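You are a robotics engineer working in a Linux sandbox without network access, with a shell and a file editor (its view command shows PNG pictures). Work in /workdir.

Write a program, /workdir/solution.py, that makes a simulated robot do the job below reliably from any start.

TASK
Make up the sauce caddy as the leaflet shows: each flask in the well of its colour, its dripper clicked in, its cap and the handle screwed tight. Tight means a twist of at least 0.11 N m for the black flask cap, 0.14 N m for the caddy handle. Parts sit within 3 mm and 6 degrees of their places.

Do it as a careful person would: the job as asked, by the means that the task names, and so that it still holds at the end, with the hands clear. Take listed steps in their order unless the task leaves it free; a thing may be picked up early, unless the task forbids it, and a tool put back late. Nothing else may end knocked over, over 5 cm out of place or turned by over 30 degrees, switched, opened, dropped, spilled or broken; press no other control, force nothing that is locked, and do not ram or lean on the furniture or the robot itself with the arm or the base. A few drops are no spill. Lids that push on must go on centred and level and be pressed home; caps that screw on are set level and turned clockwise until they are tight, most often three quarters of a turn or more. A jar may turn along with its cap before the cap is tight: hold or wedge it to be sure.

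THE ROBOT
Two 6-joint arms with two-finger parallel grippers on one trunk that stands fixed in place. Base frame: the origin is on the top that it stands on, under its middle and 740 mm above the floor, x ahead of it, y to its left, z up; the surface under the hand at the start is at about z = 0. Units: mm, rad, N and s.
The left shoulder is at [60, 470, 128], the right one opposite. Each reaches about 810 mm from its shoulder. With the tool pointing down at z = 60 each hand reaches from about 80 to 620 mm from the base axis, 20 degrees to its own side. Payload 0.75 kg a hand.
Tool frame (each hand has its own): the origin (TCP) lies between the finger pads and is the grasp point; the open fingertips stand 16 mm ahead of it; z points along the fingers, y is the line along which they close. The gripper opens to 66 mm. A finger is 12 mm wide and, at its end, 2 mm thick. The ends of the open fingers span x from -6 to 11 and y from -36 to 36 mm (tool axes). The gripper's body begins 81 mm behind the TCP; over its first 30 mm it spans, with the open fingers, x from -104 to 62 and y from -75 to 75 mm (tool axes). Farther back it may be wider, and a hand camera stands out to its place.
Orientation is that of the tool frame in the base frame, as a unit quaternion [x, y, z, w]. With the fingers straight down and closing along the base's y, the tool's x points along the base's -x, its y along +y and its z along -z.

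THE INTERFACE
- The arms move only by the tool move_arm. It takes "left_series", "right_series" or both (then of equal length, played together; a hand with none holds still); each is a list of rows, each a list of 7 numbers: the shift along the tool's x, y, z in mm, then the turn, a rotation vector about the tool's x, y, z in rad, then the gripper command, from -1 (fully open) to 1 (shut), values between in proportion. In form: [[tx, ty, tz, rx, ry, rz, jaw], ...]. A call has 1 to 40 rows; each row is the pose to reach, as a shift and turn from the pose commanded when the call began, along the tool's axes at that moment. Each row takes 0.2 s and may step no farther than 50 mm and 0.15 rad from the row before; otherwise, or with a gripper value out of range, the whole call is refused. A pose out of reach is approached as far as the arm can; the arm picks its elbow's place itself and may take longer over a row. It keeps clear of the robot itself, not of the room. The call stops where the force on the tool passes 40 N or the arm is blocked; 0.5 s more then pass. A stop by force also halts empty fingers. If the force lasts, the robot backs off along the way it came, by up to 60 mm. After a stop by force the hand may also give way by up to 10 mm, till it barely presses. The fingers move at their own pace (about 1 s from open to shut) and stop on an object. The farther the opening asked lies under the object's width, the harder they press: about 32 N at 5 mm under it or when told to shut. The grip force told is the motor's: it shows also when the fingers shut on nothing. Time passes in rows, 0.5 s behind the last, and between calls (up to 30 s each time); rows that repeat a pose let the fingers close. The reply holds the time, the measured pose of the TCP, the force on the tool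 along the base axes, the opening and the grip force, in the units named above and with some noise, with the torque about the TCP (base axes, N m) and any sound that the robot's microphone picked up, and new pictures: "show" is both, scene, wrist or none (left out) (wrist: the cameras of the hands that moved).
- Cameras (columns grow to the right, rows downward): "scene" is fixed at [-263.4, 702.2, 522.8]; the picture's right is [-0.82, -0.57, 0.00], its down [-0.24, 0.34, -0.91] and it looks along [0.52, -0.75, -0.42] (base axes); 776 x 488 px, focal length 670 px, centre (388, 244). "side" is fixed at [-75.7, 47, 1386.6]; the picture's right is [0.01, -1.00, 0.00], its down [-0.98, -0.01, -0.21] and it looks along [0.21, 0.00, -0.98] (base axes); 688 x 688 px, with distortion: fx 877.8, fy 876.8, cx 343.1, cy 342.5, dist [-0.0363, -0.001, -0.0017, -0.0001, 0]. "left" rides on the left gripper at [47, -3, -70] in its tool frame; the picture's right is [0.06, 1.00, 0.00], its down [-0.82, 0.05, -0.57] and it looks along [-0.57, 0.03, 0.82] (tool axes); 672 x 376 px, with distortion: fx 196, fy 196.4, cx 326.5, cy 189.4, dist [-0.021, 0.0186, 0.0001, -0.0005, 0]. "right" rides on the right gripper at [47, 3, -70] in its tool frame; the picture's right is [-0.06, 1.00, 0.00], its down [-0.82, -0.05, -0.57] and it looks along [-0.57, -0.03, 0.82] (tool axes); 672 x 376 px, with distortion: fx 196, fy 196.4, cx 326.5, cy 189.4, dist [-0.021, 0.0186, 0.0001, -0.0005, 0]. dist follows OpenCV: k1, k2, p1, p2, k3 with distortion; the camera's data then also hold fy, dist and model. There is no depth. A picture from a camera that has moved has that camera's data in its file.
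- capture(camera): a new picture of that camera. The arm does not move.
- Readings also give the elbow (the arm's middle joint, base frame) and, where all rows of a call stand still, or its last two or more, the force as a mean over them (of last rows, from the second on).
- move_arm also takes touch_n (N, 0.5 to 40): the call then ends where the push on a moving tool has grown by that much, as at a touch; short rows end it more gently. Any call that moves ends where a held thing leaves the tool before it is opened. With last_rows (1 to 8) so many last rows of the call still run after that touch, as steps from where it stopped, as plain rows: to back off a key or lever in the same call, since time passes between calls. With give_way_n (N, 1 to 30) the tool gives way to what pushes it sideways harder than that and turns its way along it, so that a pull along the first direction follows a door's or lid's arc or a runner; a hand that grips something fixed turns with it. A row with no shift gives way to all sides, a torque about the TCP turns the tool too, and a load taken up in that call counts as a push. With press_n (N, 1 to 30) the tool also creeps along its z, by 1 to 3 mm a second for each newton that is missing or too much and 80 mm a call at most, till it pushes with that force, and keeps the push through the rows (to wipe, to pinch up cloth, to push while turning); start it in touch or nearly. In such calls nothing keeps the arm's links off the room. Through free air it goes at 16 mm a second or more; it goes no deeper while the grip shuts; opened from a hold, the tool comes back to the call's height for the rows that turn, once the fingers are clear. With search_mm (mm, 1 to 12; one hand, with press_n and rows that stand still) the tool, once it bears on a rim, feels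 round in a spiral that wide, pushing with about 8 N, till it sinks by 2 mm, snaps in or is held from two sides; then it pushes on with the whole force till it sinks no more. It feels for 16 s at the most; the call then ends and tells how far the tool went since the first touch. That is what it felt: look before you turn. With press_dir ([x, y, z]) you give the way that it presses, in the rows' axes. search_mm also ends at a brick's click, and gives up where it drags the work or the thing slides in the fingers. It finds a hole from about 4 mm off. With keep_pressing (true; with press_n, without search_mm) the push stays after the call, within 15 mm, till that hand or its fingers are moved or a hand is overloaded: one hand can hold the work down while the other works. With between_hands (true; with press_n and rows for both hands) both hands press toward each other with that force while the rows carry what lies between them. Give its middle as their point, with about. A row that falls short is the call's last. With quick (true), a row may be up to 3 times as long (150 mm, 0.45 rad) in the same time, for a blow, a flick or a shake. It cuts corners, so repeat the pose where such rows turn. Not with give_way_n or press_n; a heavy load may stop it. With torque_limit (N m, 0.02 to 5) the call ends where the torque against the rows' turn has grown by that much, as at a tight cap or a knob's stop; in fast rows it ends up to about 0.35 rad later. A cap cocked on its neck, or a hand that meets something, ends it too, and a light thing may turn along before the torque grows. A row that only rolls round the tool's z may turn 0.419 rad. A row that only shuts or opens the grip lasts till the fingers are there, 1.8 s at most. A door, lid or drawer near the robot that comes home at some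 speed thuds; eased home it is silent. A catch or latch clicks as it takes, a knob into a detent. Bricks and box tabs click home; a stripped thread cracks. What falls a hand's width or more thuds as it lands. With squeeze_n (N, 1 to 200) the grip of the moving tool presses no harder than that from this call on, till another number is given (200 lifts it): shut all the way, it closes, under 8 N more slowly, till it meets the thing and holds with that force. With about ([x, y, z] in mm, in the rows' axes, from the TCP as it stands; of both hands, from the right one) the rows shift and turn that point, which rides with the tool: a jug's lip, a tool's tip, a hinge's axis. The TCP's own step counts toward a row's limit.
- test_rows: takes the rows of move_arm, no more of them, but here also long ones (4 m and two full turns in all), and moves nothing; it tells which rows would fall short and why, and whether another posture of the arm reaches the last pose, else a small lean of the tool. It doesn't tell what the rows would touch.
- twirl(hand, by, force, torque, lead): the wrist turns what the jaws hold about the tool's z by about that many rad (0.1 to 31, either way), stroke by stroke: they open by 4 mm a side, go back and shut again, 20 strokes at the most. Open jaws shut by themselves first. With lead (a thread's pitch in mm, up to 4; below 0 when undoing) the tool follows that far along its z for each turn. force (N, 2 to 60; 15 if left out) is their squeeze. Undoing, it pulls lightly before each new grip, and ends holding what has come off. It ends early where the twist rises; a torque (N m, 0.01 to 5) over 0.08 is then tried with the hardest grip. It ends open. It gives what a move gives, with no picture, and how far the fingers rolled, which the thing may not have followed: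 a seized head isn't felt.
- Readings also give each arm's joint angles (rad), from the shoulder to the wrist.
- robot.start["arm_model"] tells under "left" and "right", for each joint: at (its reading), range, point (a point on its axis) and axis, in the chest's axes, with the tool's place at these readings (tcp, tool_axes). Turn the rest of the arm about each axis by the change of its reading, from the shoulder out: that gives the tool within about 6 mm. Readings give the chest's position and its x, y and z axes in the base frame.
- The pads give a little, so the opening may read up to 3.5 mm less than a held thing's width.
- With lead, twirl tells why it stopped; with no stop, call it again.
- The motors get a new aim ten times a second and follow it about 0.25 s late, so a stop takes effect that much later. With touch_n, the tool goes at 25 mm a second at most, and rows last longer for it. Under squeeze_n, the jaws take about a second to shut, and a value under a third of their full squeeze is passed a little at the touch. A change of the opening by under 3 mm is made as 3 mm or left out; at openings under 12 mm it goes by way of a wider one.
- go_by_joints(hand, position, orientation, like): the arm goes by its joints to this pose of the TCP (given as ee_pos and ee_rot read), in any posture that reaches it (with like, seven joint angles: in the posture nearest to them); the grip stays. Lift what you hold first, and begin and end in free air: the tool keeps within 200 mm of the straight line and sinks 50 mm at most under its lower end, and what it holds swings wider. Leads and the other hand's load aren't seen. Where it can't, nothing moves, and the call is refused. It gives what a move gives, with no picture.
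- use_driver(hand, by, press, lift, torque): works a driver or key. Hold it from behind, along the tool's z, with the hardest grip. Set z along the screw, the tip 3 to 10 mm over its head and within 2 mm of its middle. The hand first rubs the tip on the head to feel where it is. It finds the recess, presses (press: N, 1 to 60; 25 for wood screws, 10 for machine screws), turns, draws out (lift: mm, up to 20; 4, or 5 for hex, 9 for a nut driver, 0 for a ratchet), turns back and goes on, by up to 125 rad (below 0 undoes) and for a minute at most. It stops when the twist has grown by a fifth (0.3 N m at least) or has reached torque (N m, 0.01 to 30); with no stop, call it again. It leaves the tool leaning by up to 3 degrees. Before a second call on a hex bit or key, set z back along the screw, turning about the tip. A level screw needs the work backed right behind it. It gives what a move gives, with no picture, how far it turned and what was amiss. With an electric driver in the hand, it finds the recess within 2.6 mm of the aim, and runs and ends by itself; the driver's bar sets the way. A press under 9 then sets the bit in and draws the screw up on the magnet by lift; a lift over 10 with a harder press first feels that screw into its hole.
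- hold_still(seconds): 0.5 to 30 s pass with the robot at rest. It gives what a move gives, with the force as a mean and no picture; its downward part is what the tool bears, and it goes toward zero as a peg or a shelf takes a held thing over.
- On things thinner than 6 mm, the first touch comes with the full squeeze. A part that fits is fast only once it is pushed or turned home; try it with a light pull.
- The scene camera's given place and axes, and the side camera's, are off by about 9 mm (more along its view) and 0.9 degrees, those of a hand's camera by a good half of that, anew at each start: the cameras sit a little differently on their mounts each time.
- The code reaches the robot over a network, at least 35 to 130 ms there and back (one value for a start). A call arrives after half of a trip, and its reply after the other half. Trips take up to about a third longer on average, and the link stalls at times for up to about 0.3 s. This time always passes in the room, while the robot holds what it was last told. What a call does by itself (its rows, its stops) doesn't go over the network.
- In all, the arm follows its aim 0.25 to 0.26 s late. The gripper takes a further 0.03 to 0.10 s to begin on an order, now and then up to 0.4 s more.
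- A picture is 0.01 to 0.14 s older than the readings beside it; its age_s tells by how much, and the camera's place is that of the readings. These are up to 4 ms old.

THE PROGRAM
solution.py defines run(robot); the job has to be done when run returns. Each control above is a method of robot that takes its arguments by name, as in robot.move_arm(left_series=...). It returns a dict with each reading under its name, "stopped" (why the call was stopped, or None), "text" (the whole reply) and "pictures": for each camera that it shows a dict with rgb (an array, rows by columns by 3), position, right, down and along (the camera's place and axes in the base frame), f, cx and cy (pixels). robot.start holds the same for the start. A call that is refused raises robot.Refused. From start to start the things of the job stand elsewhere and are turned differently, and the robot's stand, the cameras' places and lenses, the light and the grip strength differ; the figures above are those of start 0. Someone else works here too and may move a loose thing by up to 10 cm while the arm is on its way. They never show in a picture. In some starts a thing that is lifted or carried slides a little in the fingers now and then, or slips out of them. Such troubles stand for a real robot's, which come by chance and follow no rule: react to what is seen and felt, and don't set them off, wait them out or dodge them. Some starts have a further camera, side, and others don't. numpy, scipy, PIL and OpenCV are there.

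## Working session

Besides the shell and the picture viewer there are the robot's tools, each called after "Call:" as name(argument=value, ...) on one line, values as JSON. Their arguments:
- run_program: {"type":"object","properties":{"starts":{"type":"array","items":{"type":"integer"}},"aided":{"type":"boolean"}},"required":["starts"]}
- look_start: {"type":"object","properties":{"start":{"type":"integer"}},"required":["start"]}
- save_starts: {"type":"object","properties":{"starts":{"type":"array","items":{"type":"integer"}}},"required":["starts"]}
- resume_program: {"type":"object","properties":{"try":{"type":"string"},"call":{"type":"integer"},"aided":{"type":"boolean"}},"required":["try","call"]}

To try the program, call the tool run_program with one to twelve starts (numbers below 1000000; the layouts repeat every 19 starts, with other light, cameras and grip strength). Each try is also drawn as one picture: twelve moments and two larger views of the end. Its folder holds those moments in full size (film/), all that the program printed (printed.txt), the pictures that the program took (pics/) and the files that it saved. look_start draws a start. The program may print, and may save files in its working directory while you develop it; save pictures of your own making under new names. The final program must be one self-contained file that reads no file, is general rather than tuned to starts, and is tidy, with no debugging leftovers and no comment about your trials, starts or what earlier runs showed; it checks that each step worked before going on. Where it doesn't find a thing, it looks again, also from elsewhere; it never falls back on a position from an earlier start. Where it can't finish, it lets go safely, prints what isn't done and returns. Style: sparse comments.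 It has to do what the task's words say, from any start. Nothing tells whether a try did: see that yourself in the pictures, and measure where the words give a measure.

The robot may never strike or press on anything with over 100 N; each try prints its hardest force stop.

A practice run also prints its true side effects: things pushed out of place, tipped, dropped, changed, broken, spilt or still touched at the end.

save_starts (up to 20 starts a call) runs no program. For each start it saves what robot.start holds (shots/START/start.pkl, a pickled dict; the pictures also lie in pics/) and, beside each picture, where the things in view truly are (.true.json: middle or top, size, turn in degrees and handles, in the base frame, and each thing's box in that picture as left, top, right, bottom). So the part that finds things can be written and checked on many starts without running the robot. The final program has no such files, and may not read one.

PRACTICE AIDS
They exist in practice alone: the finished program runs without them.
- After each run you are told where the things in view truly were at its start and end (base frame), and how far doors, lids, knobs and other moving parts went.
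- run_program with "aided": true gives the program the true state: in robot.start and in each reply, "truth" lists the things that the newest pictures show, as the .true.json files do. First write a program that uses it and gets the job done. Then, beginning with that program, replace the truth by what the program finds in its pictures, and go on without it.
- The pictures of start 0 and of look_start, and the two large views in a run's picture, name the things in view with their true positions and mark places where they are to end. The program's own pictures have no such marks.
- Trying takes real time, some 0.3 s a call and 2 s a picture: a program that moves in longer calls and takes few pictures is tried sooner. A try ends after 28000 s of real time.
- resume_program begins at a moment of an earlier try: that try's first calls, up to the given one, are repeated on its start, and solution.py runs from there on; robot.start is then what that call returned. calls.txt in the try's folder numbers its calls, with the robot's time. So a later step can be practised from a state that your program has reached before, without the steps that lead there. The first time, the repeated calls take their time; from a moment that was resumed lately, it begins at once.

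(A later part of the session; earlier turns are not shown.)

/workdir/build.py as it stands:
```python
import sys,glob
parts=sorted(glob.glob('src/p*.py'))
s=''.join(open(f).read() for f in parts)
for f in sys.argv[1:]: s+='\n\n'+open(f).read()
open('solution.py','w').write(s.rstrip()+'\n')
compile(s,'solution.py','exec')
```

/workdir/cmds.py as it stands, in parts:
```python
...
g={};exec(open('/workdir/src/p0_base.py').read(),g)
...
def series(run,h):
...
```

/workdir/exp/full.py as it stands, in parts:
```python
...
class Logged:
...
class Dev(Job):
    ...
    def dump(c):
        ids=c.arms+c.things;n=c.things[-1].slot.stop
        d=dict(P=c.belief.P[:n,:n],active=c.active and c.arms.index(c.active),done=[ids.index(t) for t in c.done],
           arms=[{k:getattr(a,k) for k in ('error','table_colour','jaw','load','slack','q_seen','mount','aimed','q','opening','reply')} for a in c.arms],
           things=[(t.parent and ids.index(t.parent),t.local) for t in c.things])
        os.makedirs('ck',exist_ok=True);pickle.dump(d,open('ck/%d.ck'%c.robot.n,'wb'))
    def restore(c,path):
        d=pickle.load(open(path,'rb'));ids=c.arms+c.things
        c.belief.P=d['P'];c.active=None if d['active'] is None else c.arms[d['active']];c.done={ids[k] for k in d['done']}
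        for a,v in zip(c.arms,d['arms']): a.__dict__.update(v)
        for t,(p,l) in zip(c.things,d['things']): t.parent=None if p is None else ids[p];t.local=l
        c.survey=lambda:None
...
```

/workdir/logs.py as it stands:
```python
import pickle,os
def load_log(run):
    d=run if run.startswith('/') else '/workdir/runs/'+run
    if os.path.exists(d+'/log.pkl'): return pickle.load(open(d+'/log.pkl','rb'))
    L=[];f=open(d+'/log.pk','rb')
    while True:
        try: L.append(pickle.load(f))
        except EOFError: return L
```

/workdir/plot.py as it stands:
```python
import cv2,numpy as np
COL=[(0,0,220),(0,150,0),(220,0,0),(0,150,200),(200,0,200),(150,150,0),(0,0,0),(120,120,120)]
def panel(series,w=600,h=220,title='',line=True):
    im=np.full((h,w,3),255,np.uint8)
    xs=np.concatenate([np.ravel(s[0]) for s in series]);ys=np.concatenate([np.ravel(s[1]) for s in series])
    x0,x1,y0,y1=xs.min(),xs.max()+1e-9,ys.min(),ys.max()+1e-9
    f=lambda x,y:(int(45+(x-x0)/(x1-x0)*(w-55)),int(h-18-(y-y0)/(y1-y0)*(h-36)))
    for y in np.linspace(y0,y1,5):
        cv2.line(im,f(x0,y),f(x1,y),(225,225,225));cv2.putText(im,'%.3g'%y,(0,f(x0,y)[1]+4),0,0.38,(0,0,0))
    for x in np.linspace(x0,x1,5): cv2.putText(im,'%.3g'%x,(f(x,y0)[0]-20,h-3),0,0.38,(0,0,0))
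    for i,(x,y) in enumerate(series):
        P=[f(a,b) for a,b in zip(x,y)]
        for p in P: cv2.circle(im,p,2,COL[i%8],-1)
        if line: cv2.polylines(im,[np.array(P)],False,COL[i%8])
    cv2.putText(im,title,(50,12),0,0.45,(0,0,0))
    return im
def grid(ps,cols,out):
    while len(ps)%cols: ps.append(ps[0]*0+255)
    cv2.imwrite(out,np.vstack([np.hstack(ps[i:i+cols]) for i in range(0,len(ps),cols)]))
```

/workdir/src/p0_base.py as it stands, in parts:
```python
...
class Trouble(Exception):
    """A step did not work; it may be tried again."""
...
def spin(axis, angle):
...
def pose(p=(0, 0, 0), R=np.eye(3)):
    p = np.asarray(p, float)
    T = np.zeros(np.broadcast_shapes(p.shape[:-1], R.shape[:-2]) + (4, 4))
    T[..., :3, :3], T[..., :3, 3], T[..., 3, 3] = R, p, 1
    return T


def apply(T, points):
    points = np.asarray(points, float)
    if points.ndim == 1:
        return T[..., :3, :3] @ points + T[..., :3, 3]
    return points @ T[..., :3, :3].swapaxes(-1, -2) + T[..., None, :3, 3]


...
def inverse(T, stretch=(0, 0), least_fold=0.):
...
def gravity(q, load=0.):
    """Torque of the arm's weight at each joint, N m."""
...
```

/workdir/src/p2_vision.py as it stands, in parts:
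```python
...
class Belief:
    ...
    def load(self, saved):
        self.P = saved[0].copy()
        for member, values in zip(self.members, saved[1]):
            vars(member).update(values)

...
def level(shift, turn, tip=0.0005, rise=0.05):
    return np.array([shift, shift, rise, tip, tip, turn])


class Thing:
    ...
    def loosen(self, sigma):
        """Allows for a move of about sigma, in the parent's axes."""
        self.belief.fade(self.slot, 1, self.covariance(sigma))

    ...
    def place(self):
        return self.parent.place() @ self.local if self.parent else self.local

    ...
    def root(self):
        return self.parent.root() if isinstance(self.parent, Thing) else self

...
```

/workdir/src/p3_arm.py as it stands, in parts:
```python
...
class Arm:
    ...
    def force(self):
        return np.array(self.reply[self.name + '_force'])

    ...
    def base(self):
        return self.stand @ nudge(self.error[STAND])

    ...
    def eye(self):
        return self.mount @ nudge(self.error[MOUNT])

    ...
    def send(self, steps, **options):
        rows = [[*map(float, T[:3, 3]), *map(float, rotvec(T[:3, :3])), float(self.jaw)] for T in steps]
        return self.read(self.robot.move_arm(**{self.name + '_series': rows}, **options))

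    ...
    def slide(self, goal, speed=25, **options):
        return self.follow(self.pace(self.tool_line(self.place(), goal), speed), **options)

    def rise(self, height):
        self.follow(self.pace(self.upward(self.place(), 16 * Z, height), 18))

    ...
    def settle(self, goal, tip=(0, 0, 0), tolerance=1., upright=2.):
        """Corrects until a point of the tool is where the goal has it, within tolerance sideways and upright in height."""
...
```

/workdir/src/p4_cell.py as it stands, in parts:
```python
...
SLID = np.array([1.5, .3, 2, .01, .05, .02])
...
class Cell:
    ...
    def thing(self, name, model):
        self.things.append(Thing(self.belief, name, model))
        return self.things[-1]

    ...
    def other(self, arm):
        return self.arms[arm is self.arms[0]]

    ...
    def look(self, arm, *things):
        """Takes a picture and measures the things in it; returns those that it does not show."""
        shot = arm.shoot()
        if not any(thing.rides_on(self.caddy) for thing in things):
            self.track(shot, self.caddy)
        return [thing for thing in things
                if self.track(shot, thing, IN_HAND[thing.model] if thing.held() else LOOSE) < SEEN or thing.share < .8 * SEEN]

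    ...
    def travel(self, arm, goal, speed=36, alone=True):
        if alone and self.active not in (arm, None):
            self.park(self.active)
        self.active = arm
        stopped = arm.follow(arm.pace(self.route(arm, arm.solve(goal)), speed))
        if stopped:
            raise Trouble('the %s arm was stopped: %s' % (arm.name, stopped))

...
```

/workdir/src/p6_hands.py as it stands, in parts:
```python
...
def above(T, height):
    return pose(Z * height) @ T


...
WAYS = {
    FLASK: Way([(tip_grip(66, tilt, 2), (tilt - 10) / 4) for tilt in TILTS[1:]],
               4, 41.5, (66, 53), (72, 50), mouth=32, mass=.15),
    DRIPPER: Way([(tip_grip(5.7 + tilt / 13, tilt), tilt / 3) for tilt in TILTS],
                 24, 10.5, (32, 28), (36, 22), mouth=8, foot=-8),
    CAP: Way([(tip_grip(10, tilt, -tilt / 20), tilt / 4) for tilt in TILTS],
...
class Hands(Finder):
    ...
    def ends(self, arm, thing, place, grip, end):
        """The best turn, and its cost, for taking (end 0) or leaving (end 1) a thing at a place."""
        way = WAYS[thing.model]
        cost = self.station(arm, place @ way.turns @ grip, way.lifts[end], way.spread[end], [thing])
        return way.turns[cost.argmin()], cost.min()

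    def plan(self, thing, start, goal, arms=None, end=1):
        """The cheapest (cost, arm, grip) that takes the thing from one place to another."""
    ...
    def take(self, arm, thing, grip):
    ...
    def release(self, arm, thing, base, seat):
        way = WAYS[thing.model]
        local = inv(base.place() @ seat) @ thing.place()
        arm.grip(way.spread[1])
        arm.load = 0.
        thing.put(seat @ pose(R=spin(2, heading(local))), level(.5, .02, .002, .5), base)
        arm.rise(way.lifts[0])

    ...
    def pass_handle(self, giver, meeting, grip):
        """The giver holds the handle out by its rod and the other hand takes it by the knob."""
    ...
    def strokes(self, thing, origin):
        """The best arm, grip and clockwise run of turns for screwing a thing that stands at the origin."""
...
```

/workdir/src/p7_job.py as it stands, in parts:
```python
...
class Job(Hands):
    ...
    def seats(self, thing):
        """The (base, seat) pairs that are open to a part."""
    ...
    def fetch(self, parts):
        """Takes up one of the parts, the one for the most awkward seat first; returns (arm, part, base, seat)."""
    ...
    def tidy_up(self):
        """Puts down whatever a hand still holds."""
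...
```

```bash
cd /workdir && cat > /tmp/h2.py <<'E'
import sys,pickle;sys.path.insert(0,'/workdir')
from cmds import *
from plot import *
from scipy.optimize import least_squares
nudge=g['nudge']
np.set_printoptions(precision=1,suppress=True,linewidth=200)
D=pickle.load(open('/tmp/series.pk','rb'))
OUT=[]
for key,S in D.items():
    end=next((k for k,s in enumerate(S) if s['stop'] and s['rows']),len(S))
    S=S[:end];rec=[];state=np.zeros(6);prev=S[0]['c']
    for s in S:
        if not s['rows']: continue
        for p in s['path']:
            state=np.clip(state+(p-prev)/.03,-1,1);prev=p
        rec.append((s,state.copy()))
    use=[(s,st) for s,st in rec if s['rows']>=6]
    C=np.array([s['C'] for s,_ in use]);q=np.array([s['q'] for s,_ in use]);st=np.array([x for _,x in use]);G=gravity(q)
    w=abs(st)>.9
    def res(x):
        c=inverse(nudge(x[:6]*[1,1,1,.001,.001,.001])@C)
        return ((1000*(q-c)+x[6:12]*np.sign(st)+np.r_[0,x[12:14],x[14],x[14],0]*G)*w).ravel()
    r=least_squares(res,np.zeros(15),loss='soft_l1',f_scale=2)
    R=res(r.x).reshape(-1,6)
    print(key,len(use),'G',r.x[:6],'band',r.x[6:12],'droop',r.x[12:],'mad',np.array([1.48*np.median(abs(R[w[:,j],j])) for j in range(6)]))
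    x=r.x
    for s,stt in rec:
        s['e']=1000*(s['q']-inverse(nudge(x[:6]*[1,1,1,.001,.001,.001])@s['C']))+np.r_[0,x[12:14],x[14],x[14],0]*gravity(s['q']);s['st']=stt
    OUT.append((key,x,[s for s,_ in rec]))
pickle.dump(OUT,open('/tmp/series2.pk','wb'))
ps=[]
for key,x,rec in OUT[:4:1]:
    e=np.array([s['e'] for s in rec]);big=np.array([s['rows']>=6 for s in rec]);e=np.clip(e,-25,25)
    for a,b in ((1,2),(2,4),(0,3)):
        ps.append(panel([(e[big,a],e[big,b]),(e[~big,a],e[~big,b])],400,250,'%s e%d vs e%d'%(key,b+1,a+1),False))
grid(ps,3,'/tmp/m.png')
E
python /tmp/h2.py
```

```text
(38, 'left') 99 G [  0.8  -1.2  -1.6 -20.6 -17.2   0.9] band [ 3.  11.1  6.8  0.5  1.5  4.9] droop [ -2.8  -2.3 -11.4] mad [2.6 6.  4.5 3.  3.5 4.5]
(38, 'right') 147 G [ 7.5 -1.8  3.2  0.7 -8.  24.1] band [2.6 8.5 5.4 4.1 1.  6.4] droop [-1.3 -0.8 16.8] mad [ 7.2  9.9 15.6  6.9  7.6  7.9]
(42, 'left') 153 G [  0.9  -0.5  -2.  -18.1 -13.1   0.5] band [ 3.5 10.9  8.1  2.1  2.3  7.7] droop [ -2.6  -2.  -15.8] mad [2.5 7.4 5.5 3.2 3.8 4.5]
(42, 'right') 142 G [  4.2   1.1  -0.8  11.8 -13.4   5. ] band [ 4.8 11.9 10.3  1.8  2.3  5.1] droop [-2.2 -2.9 -5.6] mad [2.8 7.1 5.7 3.2 4.1 6. ]
(46, 'left') 92 G [  3.   -0.3  -0.7   2.7 -17.7   0.7] band [4.6 8.8 9.  2.4 2.3 5.6] droop [ -1.8  -3.1 -11.1] mad [1.8 3.9 4.4 3.  3.8 3.8]
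(46, 'right') 199 G [  4.9  -0.7   0.4  -0.2 -14.6   8.2] band [3.5 9.1 8.  0.3 2.6 5.6] droop [-1.8 -2.6 -8.8] mad [5.1 5.1 4.2 3.5 3.8 4.5]
(49, 'left') 85 G [  1.3  -1.2  -2.1 -18.5 -14.3  -1.5] band [ 5.5 11.   6.9  1.6  1.7  5.9] droop [ -2.8  -2.2 -15.4] mad [2.4 5.  5.4 2.  4.3 3.7]
(49, 'right') 131 G [  2.9   1.4  -1.7  14.6 -11.1   5.1] band [ 4.4 10.7  7.3  6.6  1.4  5.6] droop [ -1.4  -2.4 -23.5] mad [3.8 5.3 5.1 2.8 3.9 3.8]
(44, 'left') 82 G [  1.1  -0.8  -1.5 -23.3 -15.5  -0.9] band [ 6.  11.5  6.9  2.8  2.7  5.4] droop [-3.2 -2.7  0.4] mad [2.4 5.2 7.1 2.8 4.6 4.1]
(44, 'right') 117 G [  2.7   1.1  -0.9  10.7 -13.2   2.4] band [ 3.8 12.9  6.3  1.7  3.2  2.8] droop [-2.  -1.6 -7.4] mad [2.2 6.2 8.4 4.  3.9 4.8]
(39, 'left') 165 G [  1.   -1.9  -1.4 -16.3 -14.4   1.4] band [4.4 9.8 7.3 1.8 2.4 6.7] droop [-2.6 -2.5 -7.4] mad [3.  3.1 4.  2.8 4.6 4.5]
(39, 'right') 158 G [  1.9   3.3  -2.   18.2 -14.6   0.3] band [ 4.9 10.4  9.3  1.1  2.4  4.4] droop [ -1.5  -3.2 -11.1] mad [2.8 7.7 9.5 1.6 5.2 3.6]
```

View /tmp/m.png

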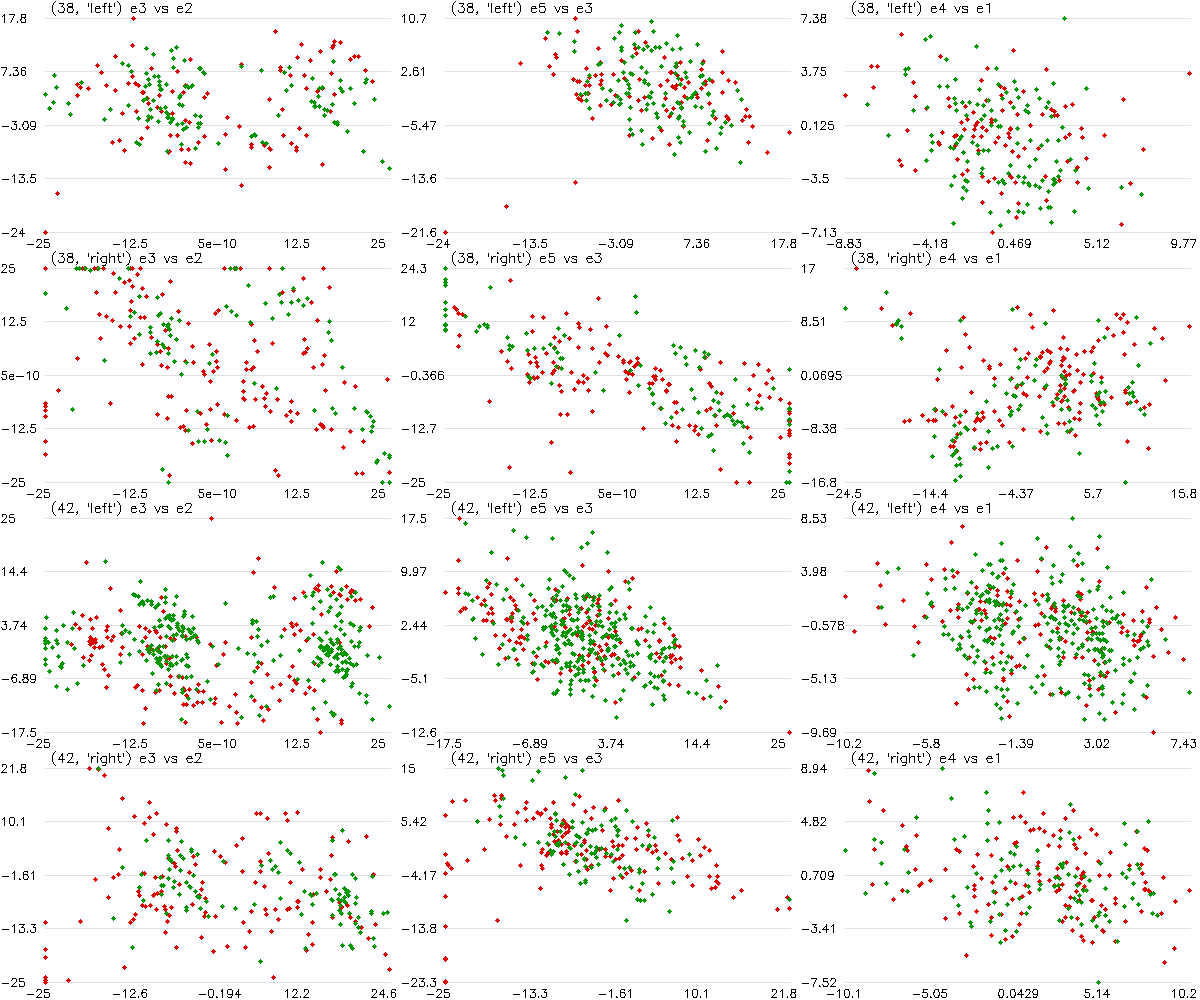

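```bash
cd /workdir && grep -n 'OK\|TROUBLE\|fetch\|strokes' runs/024_start38/say.txt | cut -c1-120 | head -40; cat tr.py; python - <<'E'
from logs import load_log
L=load_log('024_start38');print(L[759][2]['truth'][:3])
E
```

```text
29:30 57s OK survey
30:30 57s fetch brown flask caddy 3.218 ('left', np.float64(10.000000000000028))
55:60 115s OK place_flask
56:60 115s fetch yellow flask caddy 0.638 ('left', np.float64(10.000000000000028))
115:116 189s OK place_flask
116:116 189s fetch red flask caddy 0.601 ('left', np.float64(10.000000000000028))
157:156 241s OK place_flask
158:156 241s fetch green flask caddy 0.524 ('left', np.float64(10.000000000000028))
218:213 315s OK place_flask
219:213 315s fetch dripper red flask 14.408 ('left', np.float64(20.0))
240:242 355s OK click_dripper
241:242 355s fetch dripper green flask 12.345 ('right', np.float64(20.0))
261:267 394s OK click_dripper
262:267 394s fetch dripper yellow flask 9.645 ('right', np.float64(10.000000000000028))
293:304 444s OK click_dripper
294:304 444s fetch dripper brown flask 6.37 ('right', np.float64(0.0))
317:334 485s OK click_dripper
318:334 485s fetch cap red flask 10.047 ('right', np.float64(30.0))
364:380 552s strokes cap left 0.0 34
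408:438 664s OK screw_cap
409:438 664s fetch cap green flask 6.571 ('right', np.float64(20.0))
426:462 700s strokes cap left 0.0 34
460:510 800s OK screw_cap
461:510 800s fetch cap yellow flask 4.319 ('right', np.float64(10.000000000000028))
505:553 859s strokes cap left 0.0 34
544:606 966s OK screw_cap
545:606 966s fetch cap brown flask 1.575 ('right', np.float64(0.0))
579:643 1016s strokes cap left 0.0 34
616:694 1118s OK screw_cap
784:864 1356s strokes handle left 0.0 34
787:889 1393s TROUBLE screw_handle the handle was not where it had been < screw_handle:1543 screw:1403 need:1189
788:889 1393s strokes handle left 0.0 34
791:915 1438s TROUBLE screw_handle the handle was not where it had been < screw_handle:1543 screw:1403 need:1189
792:915 1438s OK tidy_up
793:915 1438s strokes handle left 0.0 34
796:941 1482s TROUBLE screw_handle the handle was not where it had been < screw_handle:1543 screw:1403 need:1189
797:941 1482s strokes handle left 0.0 34
800:967 1527s TROUBLE screw_handle the handle was not where it had been < screw_handle:1543 screw:1403 need:1189
801:967 1527s OK tidy_up
802:967 1527s strokes handle left 0.0 34
import sys,numpy as np
from logs import load_log
L=load_log(sys.argv[1]);a,b=int(sys.argv[2]),int(sys.argv[3]);near=None
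for i in range(a,b):
    n,k,o=L[i]
    if n!='move_arm': continue
    h='left' if 'left_series' in k else 'right';p=np.array(o[h+'_ee_pos']);T=o.get('truth') or []
    s=''
    for name in sys.argv[4:]:
        c=[t for t in T if name in t['name']]
        if c: t=min(c,key=lambda t:np.linalg.norm(np.array(t['centre'][:2])-p[:2]));s+=' %s%s y%d t%d'%(name,[int(x) for x in t['centre']],t['yaw'],t.get('tilt',0))
    print(i,len(k[h+'_series']),'P',p,'q6',o[h+'_joint angles'][-1],'T',o[h+'_torque'],'w',o[h+'_width'],o[h+'_grasp_force'],s)
[{'name': 'sauce caddy', 'centre': [281.0, 51.0, 20.0], 'size': [148.0, 148.0, 40.0], 'yaw': -85.0, 'tilt': 0, 'foot_top_z': [0.0, 40.0]}, {'name': 'red sauce flask', 'centre': [315.0, 91.0, 70.0], 'size': [42.0, 42.0, 124.0], 'yaw': 93.0, 'tilt': 0, 'foot_top_z': [8.0, 132.0]}, {'name': 'yellow sauce flask', 'centre': [321.0, 16.0, 70.0], 'size': [42.0, 42.0, 124.0], 'yaw': -85.0, 'tilt': 0, 'foot_top_z': [8.0, 132.0]}]
```

```bash
cd /workdir && cat > exp/search.py <<'E'
def trial(c,arm,thing,base,seat,offs,n0,press=6,wide=5):
    way=WAYS[thing.model];r=c.robot
    turn,cost=c.ends(arm,thing,base.place()@seat,inv(thing.local),1)
    if cost==np.inf: return
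    goal=lambda h,aside=(0,0):pose((*aside,h))@base.place()@seat@turn@inv(thing.local)
    rel=lambda:(thing.place()-base.place()@seat)[:3,3]-way.mouth*Z
    c.travel(arm,goal(way.lifts[1]))
    for k,off in enumerate(offs):
        base.root().loosen(level(.3,.003));base.loosen(level(.3,.003));c.look(arm,base,thing)
        if k==0: arm.slide(goal(way.mouth+7),10);c.look(arm,base,thing)
        aside=spin(2,2.4*(k+n0))[:2,0]*off
        arm.settle(goal(way.mouth+3,aside),apply(thing.local,way.foot),1,2.2)
        b=rel();t=r.t;l0=thing.local.copy()
        o=arm.send([np.eye(4)]*2,press_n=press,search_mm=wide,press_dir=[float(v) for v in -arm.place()[2,:3]])
        a=rel();f=arm.force()
        extra=[l for l in o['text'].split('\n') if not l.startswith(('left_','right_','chest','t:','left joints','right joints'))]
        thing.loosen(SLID);base.loosen(level(.5,.01));c.look(arm,base,thing)
        print(r.n,thing.name,arm.name,'from',b.round(1),'to',a.round(1),'seen',rel().round(1),'slid',(thing.local-l0)[:3,3].round(1),'F',f,'%.0fs'%(r.t-t),' '.join(extra)[:260])
        arm.slide(above(arm.place(),8-rel()[2]),6)
    arm.rise(30)
def run(robot):
    r=Logged(robot);r.start=pickle.load(open('/workdir/shots/0/start.pkl','rb'));c=Dev(r);c.restore('/workdir/runs/024_start38/ck/334.ck')
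    try:
        arm,cap,flask,seat=c.fetch(c.caps)
        for n,(b,s) in enumerate(c.seats(cap)[:3]): trial(c,arm,cap,b,s,(0,1.5,2.5,2),4*n)
        c.tidy_up()
        h=c.handle;(caddy,seat),=c.seats(h)
        arm,grip,_=c.strokes(h,apply(caddy.place(),seat[:3,3]));giver=c.other(arm)
        meeting = pose((280, 0, 310), spin(0, -arm.side * np.pi / 4)) @ pose((0, 0, -160))
        c.take(giver,h,c.plan(h,h.place(),meeting,[giver])[2]);c.pass_handle(giver,meeting,grip);c.dump();print('ck',r.n)
        trial(c,arm,h,caddy,seat,(0,1.5,2.5,2),0,4)
        trial(c,arm,h,caddy,seat,(0,1.5,2.5,2),4,2,3)
    except Exception: traceback.print_exc(file=sys.stdout)
E
python build.py exp/full.py exp/search.py
```

```text
(no output)
```

Call:
resume_program(try="024_start38", call=334, aided=true)

```text
start 38: the program ran to its end; ended at 733 s after 85 calls; force stops 0; side effects: flask cap is still touched; picture: runs/026_start38/film.png
truly, at the start (base frame, mm): sauce caddy middle [281.0, 52.0, 20.0], turned -85.0 degrees; red sauce flask middle [241.0, 180.0, 62.0], turned 144.0 degrees; yellow sauce flask middle [357.0, 323.0, 62.0], turned -52.0 degrees; green sauce flask middle [122.0, 262.0, 62.0], turned -52.0 degrees; brown sauce flask middle [172.0, 355.0, 62.0], turned -129.0 degrees; white dripper middle [295.0, -119.0, 34.0], turned -92.0 degrees; black flask cap middle [139.0, -217.0, 16.0], turned 78.0 degrees; white dripper middle [294.0, -161.0, 34.0], turned -92.0 degrees; black flask cap middle [470.0, -184.0, 16.0], turned 75.0 degrees; white dripper middle [293.0, -203.0, 34.0], turned -92.0 degrees; black flask cap middle [382.0, -307.0, 16.0], turned 177.0 degrees; white dripper middle [292.0, -245.0, 34.0], turned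 -92.0 degrees; black flask cap middle [218.0, -293.0, 16.0], turned -160.0 degrees; caddy handle middle [140.0, -72.0, 10.0], turned 1.0 degrees; dripper holder middle [293.0, -203.0, 15.0], turned -92.0 degrees; leaflet middle [598.0, 141.0, 133.0], turned -86.0 degrees
truly, at the end (base frame, mm): sauce caddy middle [303.0, 10.0, 20.0], turned -110.0 degrees; red sauce flask middle [409.0, -27.0, 21.0], turned 32.0 degrees; yellow sauce flask middle [326.0, -37.0, 70.0], turned -110.0 degrees; green sauce flask middle [281.0, 58.0, 70.0], turned -110.0 degrees; brown sauce flask middle [256.0, -13.0, 70.0], turned -110.0 degrees; white dripper middle [362.0, -74.0, 21.0], turned 135.0 degrees; black flask cap middle [139.0, -217.0, 16.0], turned 78.0 degrees; white dripper middle [281.0, 58.0, 136.0], turned -96.0 degrees; black flask cap middle [470.0, -184.0, 16.0], turned 75.0 degrees; white dripper middle [256.0, -13.0, 136.0], turned -96.0 degrees; black flask cap middle [307.0, -21.0, 184.0], turned 29.0 degrees; white dripper middle [326.0, -37.0, 136.0], turned -91.0 degrees; black flask cap middle [218.0, -293.0, 16.0], turned -160.0 degrees; caddy handle middle [140.0, -72.0, 10.0], turned 1.0 degrees; dripper holder middle [292.0, -204.0, 15.0], turned -91.0 degrees; leaflet middle [598.0, 141.0, 133.0], turned -86.0 degrees
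16 cap right from [-0.  -0.1  3. ] to [ 1.   1.9 -8.5] seen [-0.1 -0.3 -6.9] slid [ 0.4 -0.  -2. ] F [ -3.5 -10.9   9. ] 18s the right tool went since the first touch: [-0.3, -0.3, -2.2]
25 cap right from [-0.4  0.6  3.4] to [-0.6  1.7 -7.3] seen [-0.2  0.3 -6.7] slid [ 0.2 -0.2 -1.2] F [ -2.5 -10.7   9.1] 19s the right tool went since the first touch: [-1.7, -3.3, -1.7]
33 cap right from [-0.8 -2.5  4.1] to [-0.4 -2.7 -7.5] seen [-0.9 -2.1 -6.3] slid [-0.1  0.1 -1. ] F [-1.2 -8.2  7.8] 19s the right tool went since the first touch: [-1.1, -3.0, -0.6]
43 cap right from [0.2 1.7 0.7] to [ 1.   3.2 -7.3] seen [-0.4  0.4 -6.6] slid [-0.1  0.  -1.1] F [ 1.6 -2.3 11.6] 19s the right tool went since the first touch: [-0.8, -1.9, -1.4]
55 cap right from [-0.5  0.1  1. ] to [ 0.2 -8.7  0.5] seen [ 2.2 -1.4  3.6] slid [-6.3  0.  -1.4] F [-0.9 -1.4  0.9] 17s the right tool went since the first touch: [0.9, -7.1, -1.1]
65 cap right from [ 2.1 -1.8  0.1] to [ 2.2 -1.  -0.4] seen [2.9 1.5 4. ] slid [-2.7  0.2 -4.4] F [-2.8 -3.8  3.6] 17s the right tool went since the first touch: [0.0, 0.6, -0.5]
75 cap right from [0.5 1.8 2. ] to [ 1.9 -0.8  1.9] seen [ 0.7 17.7  1.3] slid [ 0.  0. -0.] F [ 6.8 11.4 11.1] 17s the right tool went since the first touch: [1.5, -2.9, -0.2]
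83 cap right from [-0.5 -2.4  2.2] to [-1.7 -6.5  2.9] seen [ 1.7 19.4  3.5] slid [-3.4  0.2 -0.6] F [4.2 0.2 3.1] 17s the right tool went since the first touch: [-1.3, -4.8, 0.4]
Traceback (most recent call last):
  File "solution.py", line 1669, in run
    c.tidy_up()
    ~~~~~~~~~^^
  File "solution.py", line 1557, in tidy_up
    self.set_down(arm, thing, self.free_places(thing, thing.place()[:3, 3]))
    ~~~~~~~~~~~~~^^^^^^^^^^^^^^^^^^^^^^^^^^^^^^^^^^^^^^^^^^^^^^^^^^^^^^^^^^^
  File "solution.py", line 1309, in set_down
    raise Trouble('no place to put the %s down' % thing.name)
<run_path>.Trouble: no place to put the cap down
```

```bash
cd /workdir && python tr.py 026_start38 10 58 'red sauce' 'flask cap' | cut -c1-200; grep '!!' runs/026_start38/say.txt
```

```text
11 31 P [317.5  90.6 196. ] q6 0.03 T [-0.09, 0.06, 0.05] w 27.5 32.9  red sauce[315, 91, 70] y95 t0 flask cap[319, 91, 186] y56 t1
13 8 P [314.5  91.9 161.6] q6 0.052 T [-0.12, 0.07, 0.03] w 27.5 33.5  red sauce[315, 91, 70] y95 t0 flask cap[316, 92, 151] y55 t1
15 2 P [314.7  93.2 150. ] q6 0.054 T [-0.12, 0.04, 0.1] w 25.8 33.0  red sauce[316, 92, 70] y94 t0 flask cap[316, 92, 142] y42 t0
17 7 P [312.4  91.  152.9] q6 0.052 T [0.23, -0.24, -0.04] w 25.8 33.1  red sauce[314, 90, 73] y95 t1 flask cap[313, 90, 144] y42 t1
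19 6 P [315.1  96.6 150.9] q6 0.04 T [0.1, -0.25, -0.05] w 25.8 32.9  red sauce[315, 93, 71] y95 t2 flask cap[315, 95, 142] y42 t2
20 3 P [315.6  96.  151.5] q6 0.049 T [0.29, -0.2, 0.09] w 25.8 32.9  red sauce[315, 92, 71] y95 t2 flask cap[316, 94, 143] y42 t2
21 7 P [314.7  94.3 155.8] q6 0.051 T [0.19, -0.28, 0.05] w 25.8 33.0  red sauce[314, 92, 76] y95 t1 flask cap[314, 93, 147] y42 t1
22 6 P [314.9  95.  159.6] q6 0.049 T [-0.3, -0.14, -0.08] w 25.8 32.9  red sauce[314, 93, 79] y95 t1 flask cap[315, 94, 151] y42 t1
23 3 P [315.1  95.4 159.9] q6 0.049 T [-0.45, -0.1, -0.13] w 25.8 33.1  red sauce[314, 93, 80] y95 t1 flask cap[315, 94, 151] y42 t1
24 2 P [313.7  95.  149.2] q6 0.019 T [-0.28, -0.09, 0.03] w 25.8 33.2  red sauce[314, 92, 70] y95 t1 flask cap[314, 93, 142] y42 t1
26 7 P [313.9  95.4 149.4] q6 0.021 T [0.22, -0.27, 0.09] w 25.8 33.1  red sauce[314, 93, 70] y95 t1 flask cap[314, 94, 142] y42 t1
28 3 P [314.5  94.8 149.4] q6 0.037 T [0.26, -0.19, 0.06] w 25.8 32.6  red sauce[314, 92, 70] y95 t0 flask cap[314, 93, 142] y41 t0
29 3 P [314.5  93.8 149.9] q6 0.045 T [0.09, -0.16, 0.08] w 25.8 33.0  red sauce[314, 91, 71] y95 t0 flask cap[314, 91, 142] y41 t0
30 7 P [314.8  95.  154.3] q6 0.045 T [-0.35, 0.15, -0.03] w 25.8 33.1  red sauce[314, 93, 75] y95 t0 flask cap[314, 93, 147] y41 t0
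31 6 P [314.2  94.  160. ] q6 0.045 T [-0.12, 0.02, -0.06] w 25.8 32.5  red sauce[314, 93, 81] y95 t1 flask cap[314, 92, 152] y41 t1
32 2 P [313.4  92.7 148.6] q6 0.056 T [-0.1, -0.05, 0.09] w 25.8 32.2  red sauce[314, 92, 70] y95 t1 flask cap[314, 90, 142] y41 t1
34 7 P [312.6  91.9 148.9] q6 0.056 T [0.29, -0.22, 0.02] w 25.8 32.7  red sauce[313, 91, 71] y95 t2 flask cap[313, 89, 142] y41 t2
36 6 P [314.8  98.2 148.7] q6 0.04 T [0.24, -0.35, -0.09] w 25.8 32.7  red sauce[314, 94, 70] y95 t1 flask cap[314, 95, 142] y41 t1
37 3 P [314.5  97.4 148.6] q6 0.054 T [0.19, -0.31, 0.12] w 25.8 32.8  red sauce[314, 93, 70] y94 t1 flask cap[314, 94, 142] y41 t1
38 7 P [314.5  97.5 149.8] q6 0.052 T [-0.14, -0.14, -0.06] w 25.8 32.7  red sauce[314, 94, 71] y95 t1 flask cap[313, 94, 143] y41 t1
39 6 P [314.6  97.5 152.8] q6 0.052 T [-0.32, 0.1, -0.1] w 25.8 33.2  red sauce[314, 94, 74] y95 t1 flask cap[314, 95, 146] y41 t1
40 3 P [315.3  98.3 155.1] q6 0.052 T [-0.31, 0.26, -0.04] w 25.8 33.1  red sauce[315, 94, 77] y95 t1 flask cap[315, 96, 148] y41 t1
41 3 P [315.1  97.8 155.3] q6 0.051 T [0.19, 0.07, -0.04] w 25.8 32.5  red sauce[315, 93, 77] y95 t1 flask cap[314, 95, 148] y41 t1
42 2 P [314.5  98.1 147.6] q6 0.068 T [-0.24, 0.14, 0.05] w 25.8 32.9  red sauce[315, 94, 70] y95 t1 flask cap[315, 95, 142] y41 t1
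44 7 P [312.7  97.1 147.7] q6 0.054 T [0.25, -0.31, -0.05] w 25.8 32.7  red sauce[314, 93, 70] y94 t1 flask cap[313, 94, 142] y42 t1
45 6 P [311.4  95.  152.5] q6 0.052 T [0.13, -0.35, -0.01] w 25.8 33.4  red sauce[313, 92, 75] y95 t2 flask cap[311, 92, 147] y42 t2
46 9 P [303.5  37.  182.6] q6 -0.04 T [0.15, 0.06, -0.06] w 25.8 33.2  red sauce[309, 54, 108] y95 t18 flask cap[302, 33, 176] y43 t18
48 8 P [307.6  34.3 178.6] q6 -0.024 T [0.55, 0.49, 0.18] w 26.0 32.5  red sauce[313, 55, 106] y95 t24 flask cap[305, 28, 172] y42 t23
50 6 P [316.9  30.5 174.4] q6 -0.037 T [0.49, 0.91, 0.25] w 27.2 33.1  red sauce[320, 56, 105] y95 t27 flask cap[315, 24, 169] y41 t27
51 3 P [322.6  27.2 155.5] q6 -0.028 T [-0.04, 0.18, 0.03] w 25.8 33.1  red sauce[340, 61, 104] y95 t38 flask cap[320, 22, 160] y37 t38
52 3 P [322.8  27.  155.3] q6 -0.028 T [0.01, 0.24, 0.02] w 25.8 33.0  red sauce[341, 61, 104] y95 t39 flask cap[320, 22, 160] y37 t38
53 3 P [322.5  25.5 155. ] q6 -0.035 T [0.37, 0.07, 0.04] w 25.8 32.9  red sauce[341, 60, 104] y95 t39 flask cap[320, 20, 160] y38 t39
54 2 P [323.8  18.2 154.2] q6 0.024 T [0.21, -0.06, 0.14] w 25.8 32.7  red sauce[348, 53, 105] y54 t42 flask cap[320, 13, 160] y35 t39
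56 3 P [322.1  17.3 157.9] q6 0.024 T [0.08, -0.02, 0.07] w 25.8 33.0  red sauce[379, 49, 62] y-34 t42 flask cap[318, 12, 163] y36 t38
```

```bash
cd /workdir && cat > exp/search.py <<'E'
def trial(c,arm,thing,base,seat,offs,n0,press=6,wide=5):
    way=WAYS[thing.model];r=c.robot
    turn,cost=c.ends(arm,thing,base.place()@seat,inv(thing.local),1)
    goal=lambda h,aside=(0,0):pose((*aside,h))@base.place()@seat@turn@inv(thing.local)
    rel=lambda:(thing.place()-base.place()@seat)[:3,3]-way.mouth*Z
    c.travel(arm,goal(way.lifts[1]))
    for k,off in enumerate(offs):
        base.root().loosen(level(.3,.003));base.loosen(level(.3,.003));c.look(arm,base,thing)
        if k==0: arm.slide(goal(way.mouth+7),10);c.look(arm,base,thing)
        aside=spin(2,2.4*(k+n0))[:2,0]*off
        arm.settle(goal(way.mouth+3,aside),apply(thing.local,way.foot),.7,2.2)
        b=rel();t=r.t;l0=thing.local.copy()
        o=arm.send([np.eye(4)]*2,press_n=press,search_mm=wide,press_dir=[float(v) for v in -arm.place()[2,:3]])
        a=rel();f=arm.force()
        extra=[l for l in o['text'].split('\n') if not l.startswith(('left_','right_','chest','t:','left joints','right joints'))]
        thing.loosen(SLID);base.loosen(level(.5,.01));c.look(arm,base,thing)
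        print(r.n,thing.name,arm.name,'from',b.round(1),'to',a.round(1),'seen',rel().round(1),'slid',(thing.local-l0)[:3,3].round(1),'F',f,'%.0fs'%(r.t-t),' '.join(extra)[:260])
        if rel()[2]<-2.5: c.release(arm,thing,base,seat);c.done.add(thing);return
        arm.slide(above(arm.place(),8-rel()[2]),6)
    raise Trouble('no')
def run(robot):
    r=Logged(robot);r.start=pickle.load(open('/workdir/shots/0/start.pkl','rb'));c=Dev(r);c.restore('/workdir/runs/024_start38/ck/334.ck')
    try:
        for n,off in enumerate((2,2.5,2,3)):
            arm,cap,flask,seat=c.fetch([x for x in c.caps if x not in c.done]);trial(c,arm,cap,flask,seat,(off,off,0,0,0),n)
        h=c.handle;(caddy,seat),=c.seats(h)
        arm,grip,_=c.strokes(h,apply(caddy.place(),seat[:3,3]));giver=c.other(arm)
        meeting = pose((280, 0, 310), spin(0, -arm.side * np.pi / 4)) @ pose((0, 0, -160))
        c.take(giver,h,c.plan(h,h.place(),meeting,[giver])[2]);c.pass_handle(giver,meeting,grip);c.dump();print('ck',r.n)
        trial(c,arm,h,caddy,seat,(2,2,1,1,0,0),0,3,4)
    except Exception: traceback.print_exc(file=sys.stdout)
E
python build.py exp/full.py exp/search.py
```

```text
(no output)
```

Call:
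resume_program(try="024_start38", call=334, aided=true)

```text
start 38: the program ran to its end; ended at 855 s after 166 calls; force stops 0; side effects: none; picture: runs/027_start38/film.png
truly, at the start (base frame, mm): sauce caddy middle [281.0, 52.0, 20.0], turned -85.0 degrees; red sauce flask middle [241.0, 180.0, 62.0], turned 144.0 degrees; yellow sauce flask middle [357.0, 323.0, 62.0], turned -52.0 degrees; green sauce flask middle [122.0, 262.0, 62.0], turned -52.0 degrees; brown sauce flask middle [172.0, 355.0, 62.0], turned -129.0 degrees; white dripper middle [295.0, -119.0, 34.0], turned -92.0 degrees; black flask cap middle [139.0, -217.0, 16.0], turned 78.0 degrees; white dripper middle [294.0, -161.0, 34.0], turned -92.0 degrees; black flask cap middle [470.0, -184.0, 16.0], turned 75.0 degrees; white dripper middle [293.0, -203.0, 34.0], turned -92.0 degrees; black flask cap middle [382.0, -307.0, 16.0], turned 177.0 degrees; white dripper middle [292.0, -245.0, 34.0], turned -92.0 degrees; black flask cap middle [218.0, -293.0, 16.0], turned -160.0 degrees; caddy handle middle [140.0, -72.0, 10.0], turned 1.0 degrees; dripper holder middle [293.0, -203.0, 15.0], turned -92.0 degrees; leaflet middle [598.0, 141.0, 133.0], turned -86.0 degrees
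truly, at the end (base frame, mm): sauce caddy middle [280.0, 51.0, 20.0], turned -84.0 degrees; red sauce flask middle [312.0, 91.0, 70.0], turned 96.0 degrees; yellow sauce flask middle [320.0, 18.0, 70.0], turned -84.0 degrees; green sauce flask middle [240.0, 83.0, 70.0], turned -84.0 degrees; brown sauce flask middle [248.0, 10.0, 70.0], turned -84.0 degrees; white dripper middle [312.0, 91.0, 136.0], turned -73.0 degrees; black flask cap middle [320.0, 18.0, 142.0], turned 88.0 degrees; white dripper middle [240.0, 83.0, 136.0], turned -77.0 degrees; black flask cap middle [240.0, 83.0, 142.0], turned 112.0 degrees; black flask cap middle [312.0, 91.0, 142.0], turned 42.0 degrees; black flask cap middle [241.0, 9.0, 142.0], turned -132.0 degrees; caddy handle middle [280.0, 51.0, 120.0], turned -128.0 degrees; dripper holder middle [292.0, -204.0, 15.0], turned -91.0 degrees; leaflet middle [598.0, 141.0, 133.0], turned -86.0 degrees
19 cap right from [ 2.1 -0.   2.4] to [3.1 4.1 0.6] seen [2.4 1.4 1.6] slid [ 0.7 -0.1 -1.8] F [-2.1 -5.   8.7] 18s the right tool went since the first touch: [-0.3, -0.6, -1.0]
24 cap right from [-1.   1.6  1.6] to [-2.3  3.1 -6.4] seen [-1.1  1.6 -5.7] slid [-0.2 -0.1 -0.4] F [-0.7 -0.7  3.1] 16s the right tool went since the first touch: [-1.9, 0.9, -7.7] stopped in row 2 (right hand): it sank and bears again, or is held from two sides; the commanded pose is now the measured one
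51 cap right from [-1.2  1.9  1.9] to [-2.1  2.3  1.6] seen [-1.8  1.3  2.1] slid [ 0.2 -0.1 -0.5] F [ -1.6 -10.8   7.5] 17s the right tool went since the first touch: [-1.0, -0.1, -0.6]
61 cap right from [-0.6 -4.4 -1.2] to [-0.9  2.9 -6.8] seen [-0.8  2.7 -5.3] slid [-0.9  0.2 -1.4] F [ -0.5 -12.2   8.6] 18s the right tool went since the first touch: [-0.7, 3.2, -1.4]
81 cap right from [ 0.6 -2.2  4. ] to [2.4 4.1 1.3] seen [1.1 2.4 3.4] slid [ 1.2  0.2 -2.2] F [ -4.3 -12.4   5.5] 18s the right tool went since the first touch: [0.3, 4.1, 0.0]
89 cap right from [1.2 2.2 4.1] to [ 1.7 -0.3  0.1] seen [ 0.  -2.1  1.3] slid [ 1.5  0.1 -1.8] F [2.3 3.6 9.4] 17s the right tool went since the first touch: [0.2, -2.9, -3.9]
96 cap right from [0.2 0.5 2.1] to [-0.8  0.6 -5.4] seen [-0.9 -0.3 -5.5] slid [-0.3 -0.2 -0.1] F [ 4.4 10.5  6.5] 7s the right tool went since the first touch: [-1.0, -1.0, -7.2] stopped in row 2 (right hand): it sank and bears again, or is held from two sides; the commanded pose is now the measured one
115 cap right from [2.3 2.5 3.9] to [ 1.9 -0.6 -0.7] seen [ 0.9 -1.5  0.7] slid [ 1.3 -0.  -2. ] F [1.6 1.6 6.9] 18s the right tool went since the first touch: [-0.6, -4.2, -1.7]
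123 cap right from [-2.6 -0.1  0.7] to [-1.6  0.5 -6.8] seen [-0.7 -0.1 -5.9] slid [-0.7 -0.2 -1.2] F [ -2.2 -10.6   9. ] 18s the right tool went since the first touch: [-0.3, 0.4, -1.1]
ck 152
164 handle left from [2.8 0.2 1.5] to [-5.4 -1.3 -5.6] seen [-0.8  1.4 -5.1] slid [-0.1  3.9 -0.7] F [ 1.9 -4.4  6. ] 4s the left tool went since the first touch: [-5.2, -1.7, -7.2] stopped in row 2 (left hand): it sank and bears again, or is held from two sides; the commanded pose is now the measured one
```

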